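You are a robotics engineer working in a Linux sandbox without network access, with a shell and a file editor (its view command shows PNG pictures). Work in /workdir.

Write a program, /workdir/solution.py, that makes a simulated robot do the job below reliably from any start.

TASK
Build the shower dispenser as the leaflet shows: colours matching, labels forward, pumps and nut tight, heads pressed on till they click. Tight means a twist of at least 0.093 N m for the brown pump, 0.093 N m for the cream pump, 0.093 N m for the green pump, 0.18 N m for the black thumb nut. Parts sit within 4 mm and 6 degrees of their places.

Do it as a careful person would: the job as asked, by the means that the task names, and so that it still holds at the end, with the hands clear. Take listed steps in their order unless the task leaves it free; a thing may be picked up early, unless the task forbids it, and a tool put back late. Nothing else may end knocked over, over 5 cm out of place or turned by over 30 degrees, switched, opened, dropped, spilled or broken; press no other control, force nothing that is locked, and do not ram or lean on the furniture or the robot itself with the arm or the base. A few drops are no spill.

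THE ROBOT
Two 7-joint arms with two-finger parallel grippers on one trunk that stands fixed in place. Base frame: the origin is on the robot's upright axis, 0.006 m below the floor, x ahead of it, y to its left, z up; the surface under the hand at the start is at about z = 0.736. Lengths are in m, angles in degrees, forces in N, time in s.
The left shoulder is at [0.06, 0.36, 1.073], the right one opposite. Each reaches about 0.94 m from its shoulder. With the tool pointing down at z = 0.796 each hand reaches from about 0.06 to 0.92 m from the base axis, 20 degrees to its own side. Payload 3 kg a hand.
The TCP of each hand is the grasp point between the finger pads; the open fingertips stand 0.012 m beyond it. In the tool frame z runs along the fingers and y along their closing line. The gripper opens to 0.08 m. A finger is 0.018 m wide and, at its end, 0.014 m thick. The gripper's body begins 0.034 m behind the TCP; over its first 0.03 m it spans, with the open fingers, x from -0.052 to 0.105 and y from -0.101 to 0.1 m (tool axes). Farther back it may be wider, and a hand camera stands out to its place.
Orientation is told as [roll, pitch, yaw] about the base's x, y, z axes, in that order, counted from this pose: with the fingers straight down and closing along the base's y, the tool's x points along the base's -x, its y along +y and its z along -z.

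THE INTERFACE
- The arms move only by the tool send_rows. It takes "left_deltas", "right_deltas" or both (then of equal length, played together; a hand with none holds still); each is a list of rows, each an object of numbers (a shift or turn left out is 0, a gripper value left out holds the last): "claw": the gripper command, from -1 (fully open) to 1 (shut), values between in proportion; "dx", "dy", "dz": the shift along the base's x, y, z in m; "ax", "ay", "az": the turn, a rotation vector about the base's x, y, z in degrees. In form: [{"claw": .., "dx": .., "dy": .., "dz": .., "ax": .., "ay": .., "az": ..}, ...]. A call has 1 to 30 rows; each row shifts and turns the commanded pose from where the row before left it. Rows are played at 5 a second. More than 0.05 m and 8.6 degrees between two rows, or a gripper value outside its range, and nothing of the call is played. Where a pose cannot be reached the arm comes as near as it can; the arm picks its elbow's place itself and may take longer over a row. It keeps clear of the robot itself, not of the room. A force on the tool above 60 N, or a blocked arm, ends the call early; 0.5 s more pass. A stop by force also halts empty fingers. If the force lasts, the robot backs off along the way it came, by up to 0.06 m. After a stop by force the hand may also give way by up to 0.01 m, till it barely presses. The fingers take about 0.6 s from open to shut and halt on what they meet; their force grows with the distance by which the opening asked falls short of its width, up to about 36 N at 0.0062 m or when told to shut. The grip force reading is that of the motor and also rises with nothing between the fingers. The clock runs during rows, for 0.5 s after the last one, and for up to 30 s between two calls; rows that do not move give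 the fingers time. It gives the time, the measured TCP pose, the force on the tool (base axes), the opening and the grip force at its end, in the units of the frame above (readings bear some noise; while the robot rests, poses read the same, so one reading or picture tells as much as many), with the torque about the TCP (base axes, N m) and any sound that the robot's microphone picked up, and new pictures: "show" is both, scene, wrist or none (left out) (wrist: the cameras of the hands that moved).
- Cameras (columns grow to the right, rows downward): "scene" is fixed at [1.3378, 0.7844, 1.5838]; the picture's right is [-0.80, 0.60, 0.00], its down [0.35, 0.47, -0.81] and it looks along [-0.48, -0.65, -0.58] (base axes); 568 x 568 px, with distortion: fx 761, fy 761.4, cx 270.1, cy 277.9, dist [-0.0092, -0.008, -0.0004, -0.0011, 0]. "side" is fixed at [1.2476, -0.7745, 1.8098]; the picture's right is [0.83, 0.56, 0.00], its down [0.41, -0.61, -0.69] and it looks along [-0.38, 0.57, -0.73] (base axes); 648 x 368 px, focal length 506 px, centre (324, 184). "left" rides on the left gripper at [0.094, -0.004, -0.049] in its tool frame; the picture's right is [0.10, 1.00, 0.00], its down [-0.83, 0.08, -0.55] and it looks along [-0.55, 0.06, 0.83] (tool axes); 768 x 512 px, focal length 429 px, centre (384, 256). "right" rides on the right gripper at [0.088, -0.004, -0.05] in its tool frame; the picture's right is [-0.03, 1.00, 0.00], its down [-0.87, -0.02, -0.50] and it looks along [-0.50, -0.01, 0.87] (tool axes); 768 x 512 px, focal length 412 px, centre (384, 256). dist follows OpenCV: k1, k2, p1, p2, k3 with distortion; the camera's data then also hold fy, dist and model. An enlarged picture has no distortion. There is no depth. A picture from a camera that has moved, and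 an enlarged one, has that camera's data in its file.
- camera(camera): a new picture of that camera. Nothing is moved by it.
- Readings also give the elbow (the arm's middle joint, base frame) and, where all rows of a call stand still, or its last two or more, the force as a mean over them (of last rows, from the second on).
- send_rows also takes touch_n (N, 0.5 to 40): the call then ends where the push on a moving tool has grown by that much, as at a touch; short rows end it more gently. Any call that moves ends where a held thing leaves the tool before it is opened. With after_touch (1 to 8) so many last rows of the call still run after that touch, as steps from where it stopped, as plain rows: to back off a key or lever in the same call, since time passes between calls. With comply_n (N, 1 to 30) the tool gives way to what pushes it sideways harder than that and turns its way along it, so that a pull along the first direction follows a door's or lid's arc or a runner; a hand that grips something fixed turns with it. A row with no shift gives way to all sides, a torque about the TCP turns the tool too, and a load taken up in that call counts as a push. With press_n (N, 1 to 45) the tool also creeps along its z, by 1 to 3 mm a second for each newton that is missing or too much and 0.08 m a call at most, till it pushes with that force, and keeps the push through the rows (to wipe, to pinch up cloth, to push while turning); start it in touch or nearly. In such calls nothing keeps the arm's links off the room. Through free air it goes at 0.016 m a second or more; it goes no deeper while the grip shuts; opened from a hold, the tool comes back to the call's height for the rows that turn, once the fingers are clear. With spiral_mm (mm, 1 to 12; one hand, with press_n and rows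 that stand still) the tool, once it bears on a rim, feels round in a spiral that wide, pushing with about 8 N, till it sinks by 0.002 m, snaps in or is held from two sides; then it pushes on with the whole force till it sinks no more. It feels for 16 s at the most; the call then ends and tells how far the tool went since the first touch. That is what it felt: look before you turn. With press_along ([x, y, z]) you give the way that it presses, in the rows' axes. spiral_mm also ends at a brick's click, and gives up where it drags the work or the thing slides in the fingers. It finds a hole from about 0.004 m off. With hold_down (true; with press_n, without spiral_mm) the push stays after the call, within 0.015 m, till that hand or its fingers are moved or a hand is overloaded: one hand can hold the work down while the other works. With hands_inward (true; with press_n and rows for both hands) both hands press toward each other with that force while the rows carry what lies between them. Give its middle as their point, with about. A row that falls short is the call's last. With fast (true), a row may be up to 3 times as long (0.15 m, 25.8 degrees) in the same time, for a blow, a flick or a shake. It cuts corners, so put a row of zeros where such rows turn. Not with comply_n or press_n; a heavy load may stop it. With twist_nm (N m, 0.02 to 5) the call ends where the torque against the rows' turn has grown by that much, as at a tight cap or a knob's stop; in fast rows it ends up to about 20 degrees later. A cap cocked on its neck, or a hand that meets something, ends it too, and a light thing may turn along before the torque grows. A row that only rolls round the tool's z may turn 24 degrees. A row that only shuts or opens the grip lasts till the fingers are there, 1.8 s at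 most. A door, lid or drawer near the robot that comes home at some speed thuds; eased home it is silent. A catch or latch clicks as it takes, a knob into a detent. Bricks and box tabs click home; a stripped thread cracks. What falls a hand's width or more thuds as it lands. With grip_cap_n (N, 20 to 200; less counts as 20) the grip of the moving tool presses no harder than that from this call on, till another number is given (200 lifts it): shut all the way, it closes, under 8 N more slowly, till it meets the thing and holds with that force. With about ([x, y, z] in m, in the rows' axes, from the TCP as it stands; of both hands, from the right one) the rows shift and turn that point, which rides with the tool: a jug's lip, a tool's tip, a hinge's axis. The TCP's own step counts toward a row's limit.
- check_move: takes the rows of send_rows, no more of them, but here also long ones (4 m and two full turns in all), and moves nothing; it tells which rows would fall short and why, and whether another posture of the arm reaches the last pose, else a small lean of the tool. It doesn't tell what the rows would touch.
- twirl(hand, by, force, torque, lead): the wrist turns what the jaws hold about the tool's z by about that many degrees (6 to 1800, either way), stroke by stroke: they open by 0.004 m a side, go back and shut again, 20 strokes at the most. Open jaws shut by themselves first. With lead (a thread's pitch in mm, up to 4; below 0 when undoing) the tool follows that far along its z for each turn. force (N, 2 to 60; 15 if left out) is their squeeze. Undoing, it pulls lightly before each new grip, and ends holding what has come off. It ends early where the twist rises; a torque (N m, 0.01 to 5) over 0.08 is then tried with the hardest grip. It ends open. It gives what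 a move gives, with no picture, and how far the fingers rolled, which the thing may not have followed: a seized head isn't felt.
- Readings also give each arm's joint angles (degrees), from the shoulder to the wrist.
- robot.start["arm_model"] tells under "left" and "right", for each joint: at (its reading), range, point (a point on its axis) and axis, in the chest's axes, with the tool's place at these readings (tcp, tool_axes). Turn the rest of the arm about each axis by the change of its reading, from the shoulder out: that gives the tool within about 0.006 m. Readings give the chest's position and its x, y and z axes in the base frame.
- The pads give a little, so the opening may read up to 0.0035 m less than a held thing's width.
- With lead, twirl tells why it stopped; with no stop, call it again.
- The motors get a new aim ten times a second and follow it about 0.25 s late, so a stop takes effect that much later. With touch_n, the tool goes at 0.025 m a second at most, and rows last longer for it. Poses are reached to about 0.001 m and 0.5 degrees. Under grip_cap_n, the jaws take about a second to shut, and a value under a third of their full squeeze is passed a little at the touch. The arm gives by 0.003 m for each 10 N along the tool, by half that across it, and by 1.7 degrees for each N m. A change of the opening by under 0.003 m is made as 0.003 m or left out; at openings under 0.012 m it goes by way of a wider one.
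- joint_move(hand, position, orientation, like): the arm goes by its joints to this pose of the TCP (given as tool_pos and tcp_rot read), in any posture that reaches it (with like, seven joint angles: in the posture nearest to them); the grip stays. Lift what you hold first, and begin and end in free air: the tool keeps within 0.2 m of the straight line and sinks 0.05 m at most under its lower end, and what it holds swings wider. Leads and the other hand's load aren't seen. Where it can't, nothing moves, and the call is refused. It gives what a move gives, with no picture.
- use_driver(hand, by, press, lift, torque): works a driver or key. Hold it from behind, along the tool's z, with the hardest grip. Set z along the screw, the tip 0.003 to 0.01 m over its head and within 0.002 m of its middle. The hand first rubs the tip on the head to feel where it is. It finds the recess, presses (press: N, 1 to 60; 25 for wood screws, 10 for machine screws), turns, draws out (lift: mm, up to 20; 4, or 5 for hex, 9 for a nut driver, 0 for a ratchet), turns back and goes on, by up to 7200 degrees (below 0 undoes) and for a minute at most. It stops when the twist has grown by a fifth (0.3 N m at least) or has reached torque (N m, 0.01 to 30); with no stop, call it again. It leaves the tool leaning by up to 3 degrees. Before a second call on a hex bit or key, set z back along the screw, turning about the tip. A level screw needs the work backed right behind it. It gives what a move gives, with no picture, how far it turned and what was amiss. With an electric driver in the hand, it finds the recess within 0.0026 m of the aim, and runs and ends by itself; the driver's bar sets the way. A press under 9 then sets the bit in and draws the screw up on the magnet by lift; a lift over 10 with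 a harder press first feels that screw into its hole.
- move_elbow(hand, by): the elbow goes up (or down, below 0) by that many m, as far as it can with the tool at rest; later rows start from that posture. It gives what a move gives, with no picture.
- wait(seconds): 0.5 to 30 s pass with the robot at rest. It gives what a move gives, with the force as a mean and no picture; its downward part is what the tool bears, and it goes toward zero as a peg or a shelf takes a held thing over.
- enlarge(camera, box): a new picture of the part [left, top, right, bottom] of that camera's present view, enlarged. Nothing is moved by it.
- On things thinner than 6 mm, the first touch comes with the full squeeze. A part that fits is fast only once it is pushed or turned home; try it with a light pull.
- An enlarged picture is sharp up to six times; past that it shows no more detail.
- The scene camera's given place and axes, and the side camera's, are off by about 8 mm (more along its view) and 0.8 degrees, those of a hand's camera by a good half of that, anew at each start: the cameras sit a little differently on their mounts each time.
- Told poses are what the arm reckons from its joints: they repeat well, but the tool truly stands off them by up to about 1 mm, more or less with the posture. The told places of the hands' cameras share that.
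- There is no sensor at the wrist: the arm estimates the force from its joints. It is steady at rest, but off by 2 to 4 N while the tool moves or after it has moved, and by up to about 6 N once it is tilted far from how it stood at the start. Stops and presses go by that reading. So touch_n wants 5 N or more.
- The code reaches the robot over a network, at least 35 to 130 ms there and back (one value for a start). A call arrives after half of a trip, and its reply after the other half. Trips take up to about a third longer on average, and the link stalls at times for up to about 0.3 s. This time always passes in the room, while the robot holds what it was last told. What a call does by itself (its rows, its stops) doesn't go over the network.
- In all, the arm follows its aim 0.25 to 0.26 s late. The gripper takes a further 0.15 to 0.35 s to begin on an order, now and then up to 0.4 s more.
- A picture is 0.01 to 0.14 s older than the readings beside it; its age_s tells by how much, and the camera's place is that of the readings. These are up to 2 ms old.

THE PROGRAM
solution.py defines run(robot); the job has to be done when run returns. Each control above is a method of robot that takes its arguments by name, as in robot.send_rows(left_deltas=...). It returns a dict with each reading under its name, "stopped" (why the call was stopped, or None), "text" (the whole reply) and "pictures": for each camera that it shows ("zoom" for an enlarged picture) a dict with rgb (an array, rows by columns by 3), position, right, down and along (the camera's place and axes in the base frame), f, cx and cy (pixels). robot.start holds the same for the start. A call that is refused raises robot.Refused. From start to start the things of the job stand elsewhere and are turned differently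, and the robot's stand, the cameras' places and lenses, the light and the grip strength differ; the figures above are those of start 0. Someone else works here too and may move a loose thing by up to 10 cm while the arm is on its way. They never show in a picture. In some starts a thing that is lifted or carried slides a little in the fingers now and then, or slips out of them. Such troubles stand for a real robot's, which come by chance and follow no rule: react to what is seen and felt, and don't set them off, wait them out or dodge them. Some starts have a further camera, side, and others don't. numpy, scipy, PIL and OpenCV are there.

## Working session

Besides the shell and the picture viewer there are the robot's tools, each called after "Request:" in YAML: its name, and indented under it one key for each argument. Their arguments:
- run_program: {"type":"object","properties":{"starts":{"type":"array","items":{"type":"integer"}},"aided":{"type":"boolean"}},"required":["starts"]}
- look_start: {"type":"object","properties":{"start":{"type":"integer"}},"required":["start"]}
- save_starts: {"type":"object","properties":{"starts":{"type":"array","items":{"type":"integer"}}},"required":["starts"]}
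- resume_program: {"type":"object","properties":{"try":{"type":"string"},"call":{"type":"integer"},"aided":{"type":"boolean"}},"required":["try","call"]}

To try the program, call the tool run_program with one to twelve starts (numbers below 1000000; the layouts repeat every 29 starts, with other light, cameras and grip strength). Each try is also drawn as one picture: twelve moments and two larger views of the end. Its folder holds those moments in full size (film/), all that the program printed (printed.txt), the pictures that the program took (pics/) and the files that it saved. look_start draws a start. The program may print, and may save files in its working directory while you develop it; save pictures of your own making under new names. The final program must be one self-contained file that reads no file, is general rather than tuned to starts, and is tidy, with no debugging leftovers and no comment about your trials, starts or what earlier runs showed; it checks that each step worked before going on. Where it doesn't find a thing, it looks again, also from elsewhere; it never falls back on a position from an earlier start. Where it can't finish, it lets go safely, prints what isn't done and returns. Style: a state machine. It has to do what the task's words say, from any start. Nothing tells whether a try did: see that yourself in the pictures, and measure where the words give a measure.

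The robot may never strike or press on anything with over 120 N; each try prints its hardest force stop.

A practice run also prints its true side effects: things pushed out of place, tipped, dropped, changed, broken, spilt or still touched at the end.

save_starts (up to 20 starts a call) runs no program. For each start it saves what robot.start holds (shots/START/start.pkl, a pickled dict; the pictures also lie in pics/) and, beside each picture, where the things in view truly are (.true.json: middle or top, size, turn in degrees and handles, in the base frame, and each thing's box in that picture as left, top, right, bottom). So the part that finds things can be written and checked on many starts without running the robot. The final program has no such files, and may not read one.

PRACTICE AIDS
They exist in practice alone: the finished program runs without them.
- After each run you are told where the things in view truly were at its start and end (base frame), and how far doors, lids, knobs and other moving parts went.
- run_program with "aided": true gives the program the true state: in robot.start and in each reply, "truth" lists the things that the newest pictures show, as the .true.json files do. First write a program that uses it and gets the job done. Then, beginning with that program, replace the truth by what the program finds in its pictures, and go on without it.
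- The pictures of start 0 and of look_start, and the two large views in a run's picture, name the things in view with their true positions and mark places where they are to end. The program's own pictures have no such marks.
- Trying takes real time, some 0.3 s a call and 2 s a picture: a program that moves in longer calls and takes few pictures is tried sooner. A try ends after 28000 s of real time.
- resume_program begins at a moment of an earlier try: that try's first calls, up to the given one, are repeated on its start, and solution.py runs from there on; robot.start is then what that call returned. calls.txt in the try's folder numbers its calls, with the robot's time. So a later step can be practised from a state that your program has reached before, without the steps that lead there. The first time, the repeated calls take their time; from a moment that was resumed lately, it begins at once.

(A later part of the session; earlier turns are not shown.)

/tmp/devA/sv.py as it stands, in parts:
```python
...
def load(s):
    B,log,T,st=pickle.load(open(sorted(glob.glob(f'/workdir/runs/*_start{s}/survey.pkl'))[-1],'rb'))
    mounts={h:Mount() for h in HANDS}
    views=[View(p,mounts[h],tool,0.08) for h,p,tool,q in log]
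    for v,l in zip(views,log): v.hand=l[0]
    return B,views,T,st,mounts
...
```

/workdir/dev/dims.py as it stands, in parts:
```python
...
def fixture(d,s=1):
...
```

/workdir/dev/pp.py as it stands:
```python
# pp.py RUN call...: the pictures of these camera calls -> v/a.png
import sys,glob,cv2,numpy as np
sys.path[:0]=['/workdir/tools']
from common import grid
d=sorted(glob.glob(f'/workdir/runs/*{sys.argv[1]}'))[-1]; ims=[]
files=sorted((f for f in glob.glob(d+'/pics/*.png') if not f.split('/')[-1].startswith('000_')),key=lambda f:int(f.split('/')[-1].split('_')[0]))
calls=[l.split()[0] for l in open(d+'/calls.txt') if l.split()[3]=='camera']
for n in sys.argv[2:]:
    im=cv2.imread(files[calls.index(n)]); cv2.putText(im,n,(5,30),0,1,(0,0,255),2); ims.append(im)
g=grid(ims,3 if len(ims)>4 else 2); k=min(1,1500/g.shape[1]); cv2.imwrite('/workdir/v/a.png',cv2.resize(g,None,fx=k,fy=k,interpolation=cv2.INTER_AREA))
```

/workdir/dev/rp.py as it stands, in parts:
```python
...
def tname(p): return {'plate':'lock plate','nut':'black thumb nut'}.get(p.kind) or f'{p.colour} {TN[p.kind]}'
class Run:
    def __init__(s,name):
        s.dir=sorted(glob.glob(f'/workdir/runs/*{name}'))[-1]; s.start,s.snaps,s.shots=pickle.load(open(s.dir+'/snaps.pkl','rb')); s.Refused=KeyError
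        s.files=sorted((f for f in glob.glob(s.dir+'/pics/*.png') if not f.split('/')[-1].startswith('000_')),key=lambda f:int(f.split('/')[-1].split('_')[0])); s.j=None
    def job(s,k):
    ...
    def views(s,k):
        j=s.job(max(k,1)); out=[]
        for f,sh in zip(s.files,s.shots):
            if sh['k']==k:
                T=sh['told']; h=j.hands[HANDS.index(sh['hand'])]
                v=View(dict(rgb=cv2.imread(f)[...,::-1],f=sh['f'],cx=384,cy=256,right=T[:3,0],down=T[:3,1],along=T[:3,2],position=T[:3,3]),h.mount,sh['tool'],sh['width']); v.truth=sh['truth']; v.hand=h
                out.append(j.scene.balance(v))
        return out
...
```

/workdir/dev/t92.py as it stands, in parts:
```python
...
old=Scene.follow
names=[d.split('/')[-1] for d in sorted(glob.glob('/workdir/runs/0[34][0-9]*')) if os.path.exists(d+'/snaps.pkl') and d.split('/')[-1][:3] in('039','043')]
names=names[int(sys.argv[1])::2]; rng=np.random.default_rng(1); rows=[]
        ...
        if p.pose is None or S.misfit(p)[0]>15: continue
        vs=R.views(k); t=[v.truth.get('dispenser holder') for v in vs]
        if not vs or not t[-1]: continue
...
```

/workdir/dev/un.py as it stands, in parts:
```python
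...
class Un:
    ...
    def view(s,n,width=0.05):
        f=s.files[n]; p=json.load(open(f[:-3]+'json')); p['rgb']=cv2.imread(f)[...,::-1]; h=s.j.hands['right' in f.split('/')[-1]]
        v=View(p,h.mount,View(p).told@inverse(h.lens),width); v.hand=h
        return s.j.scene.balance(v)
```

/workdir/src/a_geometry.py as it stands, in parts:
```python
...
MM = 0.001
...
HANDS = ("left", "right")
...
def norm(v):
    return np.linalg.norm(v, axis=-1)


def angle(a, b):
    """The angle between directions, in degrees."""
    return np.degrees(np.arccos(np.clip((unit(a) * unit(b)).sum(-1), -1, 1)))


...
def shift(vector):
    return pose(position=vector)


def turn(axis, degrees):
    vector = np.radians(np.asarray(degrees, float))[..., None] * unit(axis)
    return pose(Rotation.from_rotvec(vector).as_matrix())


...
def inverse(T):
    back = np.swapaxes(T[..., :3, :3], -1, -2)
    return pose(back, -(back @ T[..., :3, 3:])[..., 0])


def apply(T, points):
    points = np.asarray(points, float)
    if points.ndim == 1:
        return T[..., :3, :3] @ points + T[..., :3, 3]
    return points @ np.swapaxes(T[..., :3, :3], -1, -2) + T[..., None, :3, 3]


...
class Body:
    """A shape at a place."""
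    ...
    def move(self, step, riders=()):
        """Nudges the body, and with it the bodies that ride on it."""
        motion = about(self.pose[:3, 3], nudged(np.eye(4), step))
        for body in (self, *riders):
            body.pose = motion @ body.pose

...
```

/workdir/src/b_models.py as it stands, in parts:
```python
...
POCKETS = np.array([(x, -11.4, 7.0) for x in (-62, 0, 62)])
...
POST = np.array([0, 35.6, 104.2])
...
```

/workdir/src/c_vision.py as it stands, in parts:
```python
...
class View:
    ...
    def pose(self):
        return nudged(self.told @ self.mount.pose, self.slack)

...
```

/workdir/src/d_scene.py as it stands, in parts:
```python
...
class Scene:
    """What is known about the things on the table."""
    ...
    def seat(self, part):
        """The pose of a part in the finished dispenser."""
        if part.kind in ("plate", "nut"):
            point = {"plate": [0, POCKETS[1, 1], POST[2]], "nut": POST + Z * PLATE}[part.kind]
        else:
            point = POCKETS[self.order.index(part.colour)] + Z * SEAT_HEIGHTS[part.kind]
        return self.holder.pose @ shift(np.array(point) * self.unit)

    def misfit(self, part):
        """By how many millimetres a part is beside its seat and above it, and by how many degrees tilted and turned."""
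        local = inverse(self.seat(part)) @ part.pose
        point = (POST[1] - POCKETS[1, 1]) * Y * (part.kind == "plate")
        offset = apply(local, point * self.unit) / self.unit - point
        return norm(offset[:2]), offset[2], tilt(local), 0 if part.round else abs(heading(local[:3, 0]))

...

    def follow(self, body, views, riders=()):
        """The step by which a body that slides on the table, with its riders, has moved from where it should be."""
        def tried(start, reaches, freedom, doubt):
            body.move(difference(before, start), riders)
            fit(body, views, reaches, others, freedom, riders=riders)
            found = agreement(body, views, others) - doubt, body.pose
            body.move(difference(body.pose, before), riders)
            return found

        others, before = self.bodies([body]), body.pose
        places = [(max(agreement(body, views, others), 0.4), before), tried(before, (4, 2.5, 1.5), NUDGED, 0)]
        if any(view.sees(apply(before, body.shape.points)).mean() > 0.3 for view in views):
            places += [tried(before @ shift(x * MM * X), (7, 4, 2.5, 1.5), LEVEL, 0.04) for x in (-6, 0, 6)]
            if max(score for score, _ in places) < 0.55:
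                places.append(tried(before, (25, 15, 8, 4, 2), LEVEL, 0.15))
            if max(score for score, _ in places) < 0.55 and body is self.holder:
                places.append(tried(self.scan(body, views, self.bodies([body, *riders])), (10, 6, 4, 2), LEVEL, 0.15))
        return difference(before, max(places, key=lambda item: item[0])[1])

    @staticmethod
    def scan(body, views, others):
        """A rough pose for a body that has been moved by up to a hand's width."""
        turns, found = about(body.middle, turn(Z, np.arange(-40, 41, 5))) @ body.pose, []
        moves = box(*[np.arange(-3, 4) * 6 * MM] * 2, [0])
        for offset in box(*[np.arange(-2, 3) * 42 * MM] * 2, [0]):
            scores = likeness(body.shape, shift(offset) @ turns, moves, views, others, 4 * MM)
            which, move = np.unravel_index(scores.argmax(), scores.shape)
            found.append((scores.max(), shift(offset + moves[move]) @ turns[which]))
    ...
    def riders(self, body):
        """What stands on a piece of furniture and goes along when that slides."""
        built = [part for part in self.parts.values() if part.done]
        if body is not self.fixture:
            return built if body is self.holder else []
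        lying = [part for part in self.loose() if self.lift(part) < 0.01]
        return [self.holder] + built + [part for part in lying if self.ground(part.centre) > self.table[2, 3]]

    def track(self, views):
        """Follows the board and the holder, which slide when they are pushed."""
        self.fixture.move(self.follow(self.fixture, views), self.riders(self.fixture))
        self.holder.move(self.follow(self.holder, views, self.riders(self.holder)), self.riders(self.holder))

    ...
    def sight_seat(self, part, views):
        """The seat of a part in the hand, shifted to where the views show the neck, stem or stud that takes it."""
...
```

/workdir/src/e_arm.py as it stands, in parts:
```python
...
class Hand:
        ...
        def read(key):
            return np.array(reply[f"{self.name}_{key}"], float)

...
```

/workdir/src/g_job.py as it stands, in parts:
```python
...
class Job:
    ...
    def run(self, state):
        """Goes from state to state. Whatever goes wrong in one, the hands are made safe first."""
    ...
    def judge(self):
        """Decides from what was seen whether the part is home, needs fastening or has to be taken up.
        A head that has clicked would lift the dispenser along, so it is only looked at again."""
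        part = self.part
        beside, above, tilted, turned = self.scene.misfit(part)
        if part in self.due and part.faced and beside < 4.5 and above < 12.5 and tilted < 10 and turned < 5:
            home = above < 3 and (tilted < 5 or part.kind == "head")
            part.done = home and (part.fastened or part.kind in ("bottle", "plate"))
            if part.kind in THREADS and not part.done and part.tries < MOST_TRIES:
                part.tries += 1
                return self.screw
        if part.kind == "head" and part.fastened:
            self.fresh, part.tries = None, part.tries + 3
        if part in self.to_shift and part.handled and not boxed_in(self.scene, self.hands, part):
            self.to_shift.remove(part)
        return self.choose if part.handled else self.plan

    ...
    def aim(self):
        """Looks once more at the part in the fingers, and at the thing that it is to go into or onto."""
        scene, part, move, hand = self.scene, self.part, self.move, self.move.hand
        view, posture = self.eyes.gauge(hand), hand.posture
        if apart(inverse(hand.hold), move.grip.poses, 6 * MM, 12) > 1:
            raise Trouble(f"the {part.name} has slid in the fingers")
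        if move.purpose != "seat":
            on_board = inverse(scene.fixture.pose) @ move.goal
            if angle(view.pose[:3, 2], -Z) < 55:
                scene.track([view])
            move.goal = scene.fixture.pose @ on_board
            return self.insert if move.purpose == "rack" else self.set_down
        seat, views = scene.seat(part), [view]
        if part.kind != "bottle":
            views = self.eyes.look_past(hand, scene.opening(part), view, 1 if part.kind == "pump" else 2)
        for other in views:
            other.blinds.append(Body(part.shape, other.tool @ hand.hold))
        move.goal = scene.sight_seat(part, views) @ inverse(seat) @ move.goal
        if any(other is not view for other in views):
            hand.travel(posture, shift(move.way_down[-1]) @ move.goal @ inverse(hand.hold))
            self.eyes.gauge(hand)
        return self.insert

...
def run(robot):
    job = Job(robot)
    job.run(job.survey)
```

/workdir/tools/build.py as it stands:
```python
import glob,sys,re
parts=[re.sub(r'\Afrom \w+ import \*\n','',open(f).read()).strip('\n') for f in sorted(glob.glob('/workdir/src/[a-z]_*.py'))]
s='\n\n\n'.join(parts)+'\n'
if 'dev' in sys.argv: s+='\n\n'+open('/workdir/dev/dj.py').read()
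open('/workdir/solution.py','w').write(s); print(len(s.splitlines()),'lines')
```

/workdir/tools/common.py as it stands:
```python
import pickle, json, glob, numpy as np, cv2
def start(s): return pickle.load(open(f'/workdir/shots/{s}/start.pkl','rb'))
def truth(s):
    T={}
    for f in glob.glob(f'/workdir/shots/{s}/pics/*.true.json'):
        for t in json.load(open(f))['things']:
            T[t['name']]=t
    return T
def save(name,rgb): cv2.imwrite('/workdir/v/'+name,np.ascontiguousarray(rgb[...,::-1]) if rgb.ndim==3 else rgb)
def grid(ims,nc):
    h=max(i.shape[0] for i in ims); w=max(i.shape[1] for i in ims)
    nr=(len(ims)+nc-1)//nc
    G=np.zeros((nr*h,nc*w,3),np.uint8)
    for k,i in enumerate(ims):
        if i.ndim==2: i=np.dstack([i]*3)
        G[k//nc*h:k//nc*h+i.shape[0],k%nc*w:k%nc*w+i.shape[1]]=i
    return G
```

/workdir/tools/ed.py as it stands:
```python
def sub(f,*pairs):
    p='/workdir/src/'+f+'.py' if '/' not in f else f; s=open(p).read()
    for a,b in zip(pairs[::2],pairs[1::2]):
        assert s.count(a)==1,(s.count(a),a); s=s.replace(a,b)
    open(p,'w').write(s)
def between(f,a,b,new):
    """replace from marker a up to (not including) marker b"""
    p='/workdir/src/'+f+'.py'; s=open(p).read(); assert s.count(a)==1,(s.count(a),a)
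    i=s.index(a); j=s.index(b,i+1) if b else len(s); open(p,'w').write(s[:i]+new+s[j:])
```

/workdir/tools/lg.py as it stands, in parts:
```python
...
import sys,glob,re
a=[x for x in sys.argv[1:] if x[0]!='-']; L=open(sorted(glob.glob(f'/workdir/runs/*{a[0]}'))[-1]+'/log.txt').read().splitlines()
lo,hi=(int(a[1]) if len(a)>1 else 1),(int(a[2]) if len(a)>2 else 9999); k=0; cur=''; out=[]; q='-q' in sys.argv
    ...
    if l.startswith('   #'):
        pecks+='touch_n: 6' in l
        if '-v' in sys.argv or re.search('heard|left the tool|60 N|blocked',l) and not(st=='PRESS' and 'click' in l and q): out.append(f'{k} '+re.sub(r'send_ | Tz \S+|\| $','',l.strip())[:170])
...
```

```bash
cd /workdir; cat > dev/t93.py <<'EOF'
# seat sighting at aim: variants
from rp import *
import os,importlib.util,inspect,textwrap
src=open('/workdir/src_old/d_scene.py').read(); i=src.index('    def follow'); exec(textwrap.dedent(src[i:src.index('    @staticmethod',i)])); oldf=follow; newf=Scene.follow; both=Scene.track
def holder(self,views): self.holder.move(self.follow(self.holder, views, self.riders(self.holder)), self.riders(self.holder))
def none(self,views): pass
names=[d.split('/')[-1] for d in sorted(glob.glob('/workdir/runs/0[34][0-9]*')) if os.path.exists(d+'/snaps.pkl') and d.split('/')[-1][:3] in('037','039','043')]
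names=names[int(sys.argv[1])::2]; rows=[]
for name in names:
    R=Run(name)
    for k,(st,d) in enumerate(R.snaps[:-2]):
        if st!='aim' or R.snaps[k+1][0]!='insert': continue
        j=R.job(k); S=j.scene; p=j.part
        if p.pose is None or S.misfit(p)[0]>15: continue
        vs=R.views(k); T={}
        for v in vs: T.update(v.truth)
        use=vs if len(vs)==1 else vs[:-1][-(1 if p.kind=='pump' else 2):]
        hold=R.snaps[k+1][1]['hands'][HANDS.index(vs[0].hand.name)]['hold']
        for v in use: v.blinds.append(Body(p.shape,v.tool@hold))
        taker=S.parts.get(({"pump": "bottle", "head": "pump"}.get(p.kind), p.colour)); t=T.get(tname(taker) if taker else 'dispenser holder')
        if not t: continue
        j=R.job(k); on=(POST[1]-POCKETS[1,1])*Y*S.unit*(p.kind=='plate')
        true=np.array(t['centre']) if taker else apply(shift(t['centre'])@turn(Z,t['yaw'])@shift(-S.holder.shape.middle)@inverse(S.holder.pose)@S.seat(p),on)
        r=[]
        for f,tr in ((oldf,both),(newf,both),(oldf,holder),(newf,holder),(newf,none)):
            Scene.follow,Scene.track=f,tr; R.job(k); r.append(norm((apply(S.sight_seat(p,use),on)-true)[:2])/MM)
        rows.append((name,k,p.kind,max(angle(v.pose[:3,2],-Z) for v in use),r))
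pickle.dump(rows,open(f'/tmp/r{sys.argv[1]}.pkl','wb'))
EOF
cd dev; export OPENBLAS_NUM_THREADS=1; (timeout 575 python t93.py 0 > /tmp/o0 2>&1 & timeout 575 python t93.py 1 > /tmp/o1 2>&1; wait); cat /tmp/o0 /tmp/o1; cat > t94.py <<'EOF'
import pickle,numpy as np
rows=sum((pickle.load(open(f'/tmp/r{k}.pkl','rb')) for k in (0,1)),[])
for kind in ('bottle','pump','plate','nut','head'):
  for lo,hi in ((0,60),(60,180)):
    A=np.array([r[4] for r in rows if r[2]==kind and lo<=r[3]<hi])
    if len(A): print(kind,lo,len(A),'mean',A.mean(0).round(2),'max',A.max(0).round(1))
for r in rows:
    if max(r[4])>3: print(*r[:3],round(r[3]),np.round(r[4],1))
EOF
python t94.py
```

```text
bottle 0 73 mean [0.84 0.84 0.84 0.84 0.91] max [2.2 2.2 2.2 2.2 2.1]
pump 0 54 mean [0.93 0.93 0.93 0.93 0.92] max [3.6 3.6 3.6 3.6 3.6]
pump 60 20 mean [1.15 1.15 1.08 1.08 1.2 ] max [2.5 2.5 2.3 2.3 3. ]
plate 0 23 mean [0.65 0.65 0.65 0.65 0.77] max [1.7 1.7 1.7 1.7 3.8]
nut 0 25 mean [0.89 0.89 0.88 0.88 0.94] max [2.  2.  2.  2.  2.2]
head 0 65 mean [0.74 0.74 0.74 0.74 0.74] max [2.1 2.1 2.1 2.1 2.1]
043_start38 103 pump 55 [3.6 3.6 3.6 3.6 3.6]
037_start21 157 plate 31 [1.  1.  1.  1.  3.8]
```

```bash
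cd /workdir/tools; cat > e7.py <<'EOF'
from ed import *
sub('d_scene', '''        """Follows the board and the holder, which slide when they are pushed."""
        self.fixture.move(self.follow(self.fixture, views), self.riders(self.fixture))
''', '''        """Follows the board and the holder, which slide when they are pushed. Grazing views misplace the board."""
        if any(angle(view.pose[:3, 2], -Z) < 55 for view in views):
            self.fixture.move(self.follow(self.fixture, views), self.riders(self.fixture))
''')
sub('g_job', """            if angle(view.pose[:3, 2], -Z) < 55:
                scene.track([view])
""", """            scene.track([view])
""", '''        A head that has clicked would lift the dispenser along, so it is only looked at again."""''',
'''        A part that is fast would lift others along, so it is only looked at again."""''',
"""        if part in self.due and part.faced and beside < 4.5 and above < 12.5 and tilted < 10 and turned < 5:
""", """        entered = beside < (12 if part.fastened else 7) and above < 12.5 and tilted < 10
        if entered and part in self.due and part.faced and turned < 5:
""", """        if part.kind == "head" and part.fastened:
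            self.fresh""", """        if part.fastened:
            self.fresh""")
EOF
PYTHONPATH=. python e7.py; cd ..; cat > tools/pat.py <<'EOF'
# pat.py RUN [from to]: call pattern
import sys,glob,re
d=sorted(glob.glob(f'/workdir/runs/*{sys.argv[1]}'))[-1]
L=[l.split() for l in open(d+'/calls.txt')]
if len(sys.argv)>2: L=L[int(sys.argv[2]):int(sys.argv[3])]
o=''.join(f' C{l[0]} ' if l[3]=='camera' else {'send_rows':'r','joint_move':'j','twirl':'T'}.get(l[3],'?') for l in L)
if len(sys.argv)>2: print(o)
else:
    for m in re.finditer(r'(?<![Tr])r{13,}',o): print(sys.argv[1],o[m.start()-30:m.start()],len(m.group()),o[m.end():m.end()+50])
EOF
for s in $(seq 1015 1037); do [ $s != 1031 ] && python tools/pat.py start$s; done
```

```text
start1022 jjjjjjjjjj C411 j C413 j C415  22  C438 jjjj C443 j C445 j C447 rrrrrrrrrrrrrrrrrrrr
start1022  C438 jjjj C443 j C445 j C447  58  C506 jjjjjjjj C515 rrrrj C521 jj C524 rjr C528 rr
start1024 jjjjjj C339 jjj C343 jjj C347  16 jjjjr C369 rTTrrrrrrrrrrrj C385 j C387 j C389 j C3
start1024  jjjj C435 jjjjj C441 jj C444  16 j C462 j C464 j C466 jj C469 rjjjjr C476 rrrr C481
start1025  C496 rrrr C501 jjjjjjjj C510  16 jjjr C531 rTrrrrrrrrrrrj C546 j C548 j C550 jj C55
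start1029 9 rrrr C184 jjjjjjjjjjjj C197  22  C220 jjjjjjjj C229 rrrrjjjr C238 rTrrrrrrrrrrrj C
start1030 rrrr C302 jjjjjjjjjjjjjj C317  13 jjj C334 jj C337 jjr C341 rrrr C346 jjjjjjjjjjj C3
start1034 jjjjjjjjj C272 jj C275 j C277  22  C300 jjjjjjjjjjjjjjjjjjjjjjjj C325 jjj C329 jj C3
start1034 jj C549 jjj C553 jjjjjjj C561  19 j C582 j C584 j C586 j C588 jr C591 rrrr C596 jjjj
```

```bash
cd /workdir; python - <<'EOF'
import subprocess,cv2,sys
sys.path[:0]=['tools']
from common import grid
ims=[]
for r,ns in (('1022',(413,415)),('1022',(445,447)),('1029',(197,220)),('1034',(275,277)),('1031',(263,266)),('1024',(343,347))):
    subprocess.run(['python','dev/pp.py','start'+r,*map(str,ns)]); ims.append(cv2.resize(cv2.imread('v/a.png'),None,fx=.53,fy=.53,interpolation=cv2.INTER_AREA))
cv2.imwrite('v/a.png',grid(ims,2))
EOF
```

```text
(no output)
```

View /workdir/v/a.png

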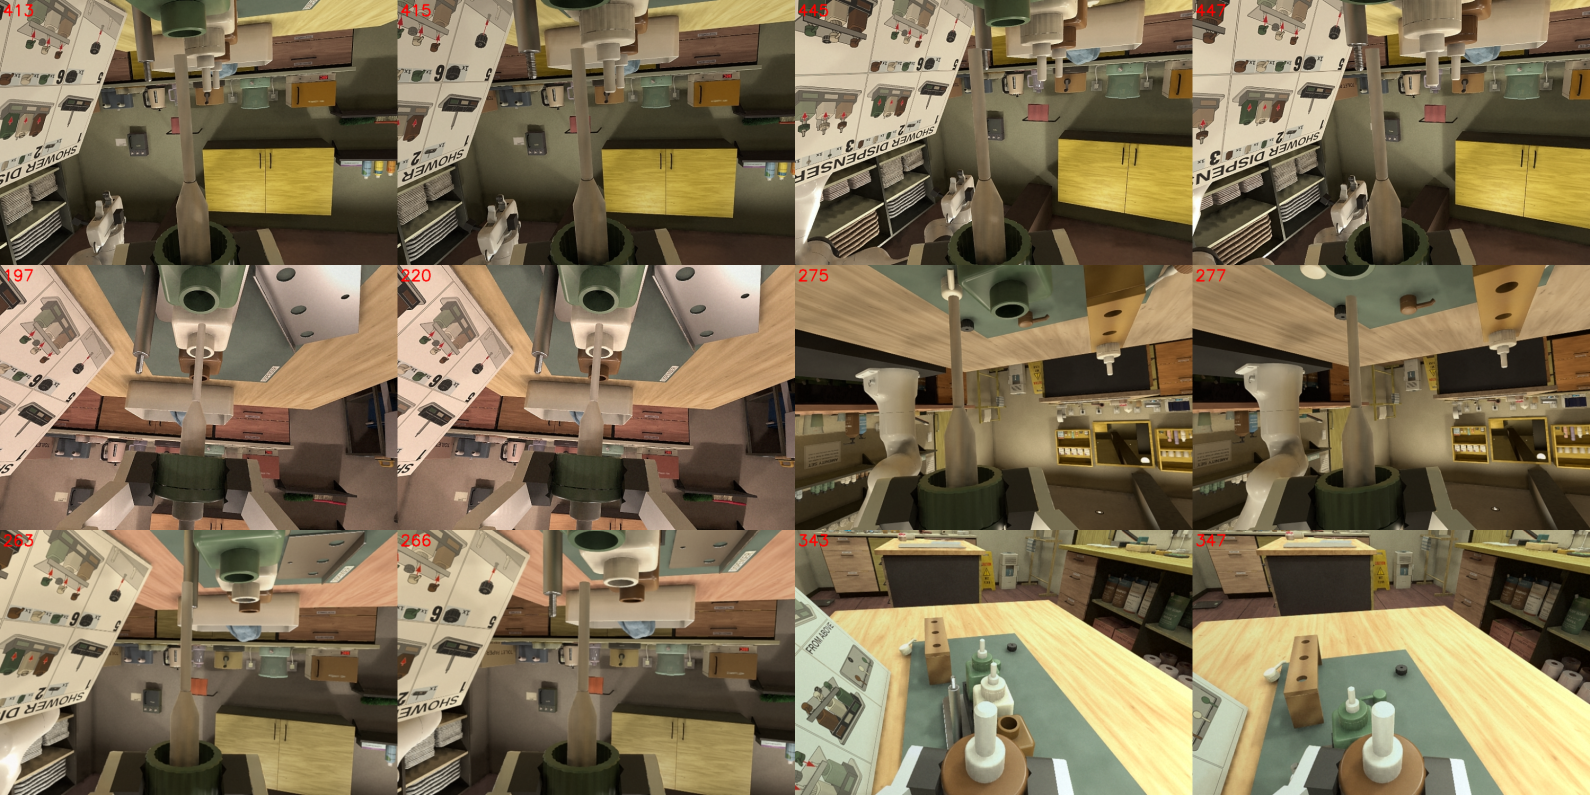

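```bash
cd /workdir; cat > dev/t95.py <<'EOF'
from rp import *
import os,re
for d in sorted(glob.glob('/workdir/runs/0[34][0-9]*')):
    name=d.split('/')[-1]
    if int(name[:3])<35 or not os.path.exists(d+'/snaps.pkl'): continue
    R=Run(name); L=open(d+'/log.txt').read()
    for k,(st,s) in enumerate(R.snaps[:-2]):
        if st=='insert' and s['part'][0]=='pump':
            j=R.job(k); S=j.scene; p=j.part
            if S.misfit(p)[0]>15: continue
            h=[h for h in j.hands if h.load][0]; blk=L[L.index(f'[{k}] INSERT'):L.index(f'[{k+1}] ')]
            lean=angle(h.pose[:3,2],-Z)*np.sign(h.pose[2,0])
            print(f'{lean:.0f}',name,k,p.colour,'pecks',len(re.findall('touch_n: 6',blk)),re.findall('    =.*',blk)[-1][5:40],R.snaps[k+1][0])
EOF
cd dev; OPENBLAS_NUM_THREADS=1 python t95.py | sort -n | awk '$1<-15 || $6>2'; grep -n "^WRIST" -B12 -A22 ../src/e_arm.py
```

```text
-70 037_start23 85 green pecks 2  misfit 2.0 5.1 0.3 False cpu 0 release
-70 037_start26 62 brown pecks 7  misfit 1.5 14.1 0.2 False cpu 0 recover
-70 037_start26 68 brown pecks 2  misfit 1.7 4.9 0.2 False cpu 0 release
-60 039_start32 124 brown pecks 2  misfit 2.2 5.9 0.2 False cpu 0 release
-60 043_start31 49 green pecks 3  misfit 0.5 5.1 0.1 0.0 False cpu 0 release
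-50 037_start21 129 green pecks 2  misfit 1.5 4.8 0.3 False cpu 0 release
-50 039_start39 155 brown pecks 1  misfit 0.9 4.5 0.5 False cpu 0 release
-50 043_start31 63 cream pecks 1  misfit 0.2 5.9 0.1 0.0 False cpu 0 release
-50 043_start45 100 cream pecks 1  misfit 0.7 4.5 0.1 0.0 False cpu 0 release
-40 037_start26 93 green pecks 1  misfit 1.2 5.3 0.1 False cpu 0 release
-40 037_start27 69 brown pecks 1  misfit 1.0 5.5 0.1 False cpu 0 release
-40 039_start30 126 brown pecks 1  misfit 0.6 6.1 0.3 False cpu 0 release
-40 039_start37 90 brown pecks 1  misfit 0.4 4.7 0.2 False cpu 0 release
-40 043_start43 74 green pecks 1  misfit 1.8 6.0 0.3 0.0 False cpu 0 release
-40 043_start49 131 green pecks 1  misfit 0.5 6.8 0.2 0.0 False cpu 0 release
-39 037_start20 187 green pecks 2  misfit 3.0 5.5 0.1 False cpu 0 release
-30 037_start25 116 green pecks 1  misfit 0.4 5.2 0.1 False cpu 0 release
-30 037_start25 150 cream pecks 1  misfit 0.7 5.0 0.2 False cpu 0 release
-30 039_start51 110 green pecks 2  misfit 0.9 4.8 0.3 False cpu 0 release
-29 037_start22 129 green pecks 2  misfit 0.2 6.2 0.2 False cpu 0 release
-11 039_start33 106 brown pecks 3  misfit 0.4 7.5 0.1 False cpu 0 release
-0 043_start38 90 cream pecks 3  misfit 1.0 6.6 0.2 0.0 False cpu 0 release
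-0 043_start43 99 cream pecks 3  misfit 0.5 7.8 0.2 0.0 False cpu 0 release
0 039_start33 140 cream pecks 3  misfit 0.7 7.8 0.1 False cpu 0 release
1 037_start22 90 brown pecks 3  misfit 1.4 7.5 0.2 False cpu 0 release
1 037_start27 49 green pecks 7  misfit 1.1 14.1 0.3 False cpu 0 recover
80 037_start23 60 brown pecks 3  misfit 1.9 5.3 0.4 False cpu 0 release
82 039_start36 83 brown pecks 3  misfit 1.2 7.1 0.1 False cpu 0 release
83 039_start28 92 brown pecks 3  misfit 1.1 4.9 0.3 False cpu 0 release
90 037_start24 73 green pecks 3  misfit 1.6 6.1 0.0 False cpu 0 release
90 043_start38 104 brown pecks 3  misfit 1.9 6.3 0.1 0.0 False cpu 0 release
13-def balls(radius, xs, ys, zs):
14-    centres = box(xs, ys, zs)
15-    return np.c_[centres, np.full(len(centres), radius)] * MM
16-
17-
18-# Balls (x, y, z, radius) that fill one finger, counted from its pad, and the gripper's body, in tool axes.
19-FINGER = np.vstack([balls(3, (-6.3, 0, 6.3), (3, 7.3, 11.7), (9.3, 3, -3)), balls(7, (-4, 4), [17.3], [-28])]
20-                   + [balls(4.5, (-5.5, 0, 5.5), [y], [z]) for y, z in ((12, -9), (15.5, -15), (19, -21))])
21-PALM = np.vstack([balls(10, (-9, 9), np.linspace(-89, 89, 15), [-44]), balls(22, [0], np.linspace(-80, 80, 11), [-60]),
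22-                  balls(28, [0], np.linspace(-76, 76, 7), (-84, -106)), balls(9, [-44], (-9, 9), (-56, -67, -78)),
23-                  balls(7, (-10.5, 10.5), (-94.5, 94.5), (-42, -54)), balls(25, [100], [0], [-68])]
24-                 + [balls(11, [x], [0], [z]) for x, z in ((38, -92), (53, -86), (68, -80))])
25:WRIST = np.vstack([balls(47, [0], [0], np.linspace(-145, -260, 6)), balls(25, (-15, 15), (-78, -50, 50, 78), [-137]),
26-                   balls(20, (-26, 26), (-15, 15), [-128])])
27-
28-
29-def pads(width):
30-    return [(FINGER + [0, width / 2, 0, 0]) * [1, side, 1, 1] for side in (-1, 1)]
31-
32-
33-def tool_room(tools, widths, obstacles, least=-2 * MM):
34-    """The gap between the gripper, at each of these poses, and the obstacles; exact down to least."""
35-    room = np.full(len(tools), Obstacles.FAR)
36-    groups = [(PALM, 0, 1.5 * MM), (FINGER, 1, 0), (FINGER * [1, -1, 1, 1], -1, 0), (WRIST, 0, 4 * MM)]
37-    for group, side, allowance in groups:
38-        hopeful = room > least
39-        places = (tools @ shift(np.multiply.outer(widths, side * Y / 2)))[hopeful]
40-        room[hopeful] = np.minimum(room[hopeful], obstacles.gaps(apply(places, group[:, :3]), group[:, 3] + allowance))
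41-    return room
42-
43-
44-class Chain:
45-    """The kinematics of one arm, for many postures at once."""
46-
47-    def __init__(self, model, chest):
```

```bash
cd /workdir; python tools/lg.py 037_start26 59 68 -v | cut -c1-190 | grep -v "joint_\|camera" | head -44; grep -n "def pump_grips" -A28 src/f_plan.py; grep -n "def to_seat" -A32 src/f_plan.py
```

```text
59 GAUGE bpu tilt 87.0/87 err [-0.6 -0.1 -0.1] yaw -8.9 hold [-0.1 0.2 -0.9 -0.2 0.2 -0. ]
61 AIM bpu tilt 0.1/0 err [-0.7 -0.8 -1.1] yaw -70.8 misfit 1.0 93.1 0.1 mate [-0.6 1.3] hold [ 0.3 0.4 -0.8 -0.5 0.3 -0.1]
62 #221 r [0.0, -0.3, 0.1]  z 0.9181 F [1.3, 1.4, -1.5] w 28.5 g 59.5  |
62 #222 r [0.0, 0.0, -89.0] {touch_n: 6} z 0.8373 F [1.0, 0.3, 0.8] w 28.5 g 59.5 STOP row 29: touch |
62 #223 r [0.0, 0.0, 3.0]  z 0.8403 F [1.2, 1.1, -0.7] w 28.5 g 59.0  |
62 #224 r [0.3, 1.3, 0.0]  z 0.8404 F [0.2, 0.0, -1.3] w 28.5 g 59.1  |
62 #225 r [0.0, 0.0, -11.1] {touch_n: 6} z 0.8373 F [0.0, 0.7, 0.0] w 28.5 g 58.4 STOP row 3: touch |
62 #226 r [0.0, 0.0, 3.0]  z 0.8404 F [0.3, 1.9, -1.1] w 28.5 g 58.7  |
62 #227 r [-0.7, -2.5, 0.0]  z 0.8404 F [0.1, 3.2, -1.0] w 28.5 g 59.0  |
62 #228 r [0.0, 0.0, -11.1] {touch_n: 6} z 0.8372 F [1.0, 2.7, 0.5] w 28.5 g 59.4 STOP row 3: touch |
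62 #229 r [0.0, 0.0, 3.0]  z 0.8397 F [0.8, 2.5, -0.3] w 28.5 g 58.9  |
62 #230 r [-0.6, 2.2, 0.0]  z 0.8406 F [1.4, 1.4, -0.8] w 28.5 g 59.0  |
62 #231 r [0.0, 0.0, -11.0] {touch_n: 6} z 0.8373 F [1.0, 1.1, -0.3] w 28.5 g 58.9 STOP row 3: touch |
62 #232 r [0.0, 0.0, 3.0]  z 0.8401 F [1.2, 1.8, -2.3] w 28.5 g 59.2  |
62 #233 r [1.8, -1.9, 0.0]  z 0.8401 F [0.7, 3.0, -2.4] w 28.5 g 59.5  |
62 #234 r [0.0, 0.0, -11.1] {touch_n: 6} z 0.8373 F [1.1, 1.8, -1.2] w 28.5 g 58.8 STOP row 3: touch |
62 #235 r [0.0, 0.0, 3.0]  z 0.8403 F [1.4, 1.1, -3.0] w 28.5 g 58.9  |
62 #236 r [-2.2, 0.6, 0.0]  z 0.8405 F [2.4, 0.3, -2.5] w 28.5 g 59.2  |
62 #237 r [0.0, 0.0, -11.1] {touch_n: 6} z 0.8371 F [1.6, -0.4, -1.0] w 28.5 g 58.7 STOP row 3: touch |
62 #238 r [0.0, 0.0, 3.0]  z 0.8403 F [1.2, 0.5, -2.7] w 28.5 g 59.1  |
62 #239 r [2.5, 0.6, 0.0]  z 0.8402 F [0.3, 1.4, -2.9] w 28.5 g 58.7  |
62 #240 r [0.0, 0.0, -10.9] {touch_n: 6} z 0.8375 F [0.2, 2.9, -0.7] w 28.5 g 58.4 STOP row 3: touch |
62 #241 r [0.0, 0.0, 3.0]  z 0.8402 F [0.8, 2.4, -1.6] w 28.5 g 59.6  |
62 INSER bpu misfit 1.5 14.1 0.2 False pecks 7
62 Trouble: the brown pump does not go into its place
63 #242 r [-1.3, -0.0, 77.6] {touch_n: 20} z 0.9178 F [0.6, 2.0, -2.0] w 28.5 g 59.4  |
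64 GAUGE bpu tilt 0.2/0 err [-0.9 -0.9 -1.4] yaw -70.0 misfit 1.0 92.8 0.2 hold [ 0.3 0.1 -1.1 -0.7 0.5 -0.2]
65 PLAN bpu seat right lean 70 w 30.5 cost 2.3 [-0. 4. 10.]
67 AIM bpu tilt 0.2/0 err [ 0.1 -0.6 -1.4] yaw -70.6 misfit 1.1 92.9 0.2 mate [-0.7 0.5] hold [-0.1 -0.1 -0. -0.2 -0. -0.1]
68 #263 r [0.1, 0.3, -0.1]  z 0.9180 F [0.4, 1.1, -0.5] w 28.5 g 58.6  |
68 #264 r [0.0, 0.0, -89.0] {touch_n: 6} z 0.8373 F [-0.3, 1.0, -0.2] w 28.5 g 59.2 STOP row 29: touch |
68 #265 r [0.0, 0.0, 3.0]  z 0.8398 F [0.0, 1.3, -2.1] w 28.5 g 59.3  |
68 #266 r [-0.6, 1.1, 0.0]  z 0.8397 F [0.0, 0.9, -1.9] w 28.5 g 59.3  |
68 #267 r [0.0, 0.0, -11.4] {touch_n: 6} z 0.8309 F [-0.2, 2.9, -0.7] w 28.5 g 59.1 STOP row 4: touch |
68 INSER bpu misfit 1.7 4.9 0.2 False pecks 2
264:    def to_seat(self):
265-        part = self.part
266-        seat = shift(Z * PUMP_PERCH * self.scene.unit * (part.kind == "pump")) @ self.scene.seat(part)
267-        goals = seat @ turn(Z, np.arange(0, 360, 15) if part.round else [0])
268-
269-        def dislike(grip):
270-            weak = grip.costs > (0.9 if part.kind in ("bottle", "plate") else 0.5)
271-            nozzle_unseen = part.kind == "head" and angle(grip.poses[:3, 0], -Y) > 19
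272-            return np.inf if grip.leans > SEAT_LEAN[part.kind] or weak or nozzle_unseen else grip.leans / 60
273-
274-        return self.cheapest("seat", goals, np.zeros(len(goals)), RISE[part.kind], dislike)[0]
275-
276-    def to_rack(self):
277-        holes = self.scene.at(RACK_HOLES)
278-        depths = np.outer(np.r_[np.arange(-65, -12, 4), 8], Z) * self.scene.unit
279-        holes = holes[self.scene.clearance(holes[:, None] + depths, [self.part, self.scene.fixture]) > 6 * MM]
280-        drop, spin, hole = box((0, 8, 22), np.arange(0, 360, 20), range(len(holes))).reshape(-1, 3).T
281-        rests = shift(holes[hole.astype(int)]) @ turn(Z, spin)
282-        goals = shift(np.outer(drop * MM, Z)) @ rests
283-
284-        def dislike(grip):
285-            out_of_sight = apply(inverse(grip.poses), self.part.core)[0] < -0.015
286-            return 2.0 * out_of_sight
287-
288-        return self.leading_on("rack", goals, rests, drop / 20, RISE["pump"], Planner.to_seat, dislike)
289-
290-    def spot_costs(self, points, radius=0.02):
291-        """How unfit places are for the part: too near other things, or too far from the arms that need it."""
292-        def distance(height):
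293-            standing = self.others.points[self.others.points[:, 2] > self.scene.fixture.pose[2, 3] + height]
294-            return cKDTree(thinned(standing[:, :2], 0.003)).query(points[:, :2])[0]
295-
296-        def stretch(hands):
```

```bash
cd /workdir; python tools/build.py dev
```

```text
2873 lines
```

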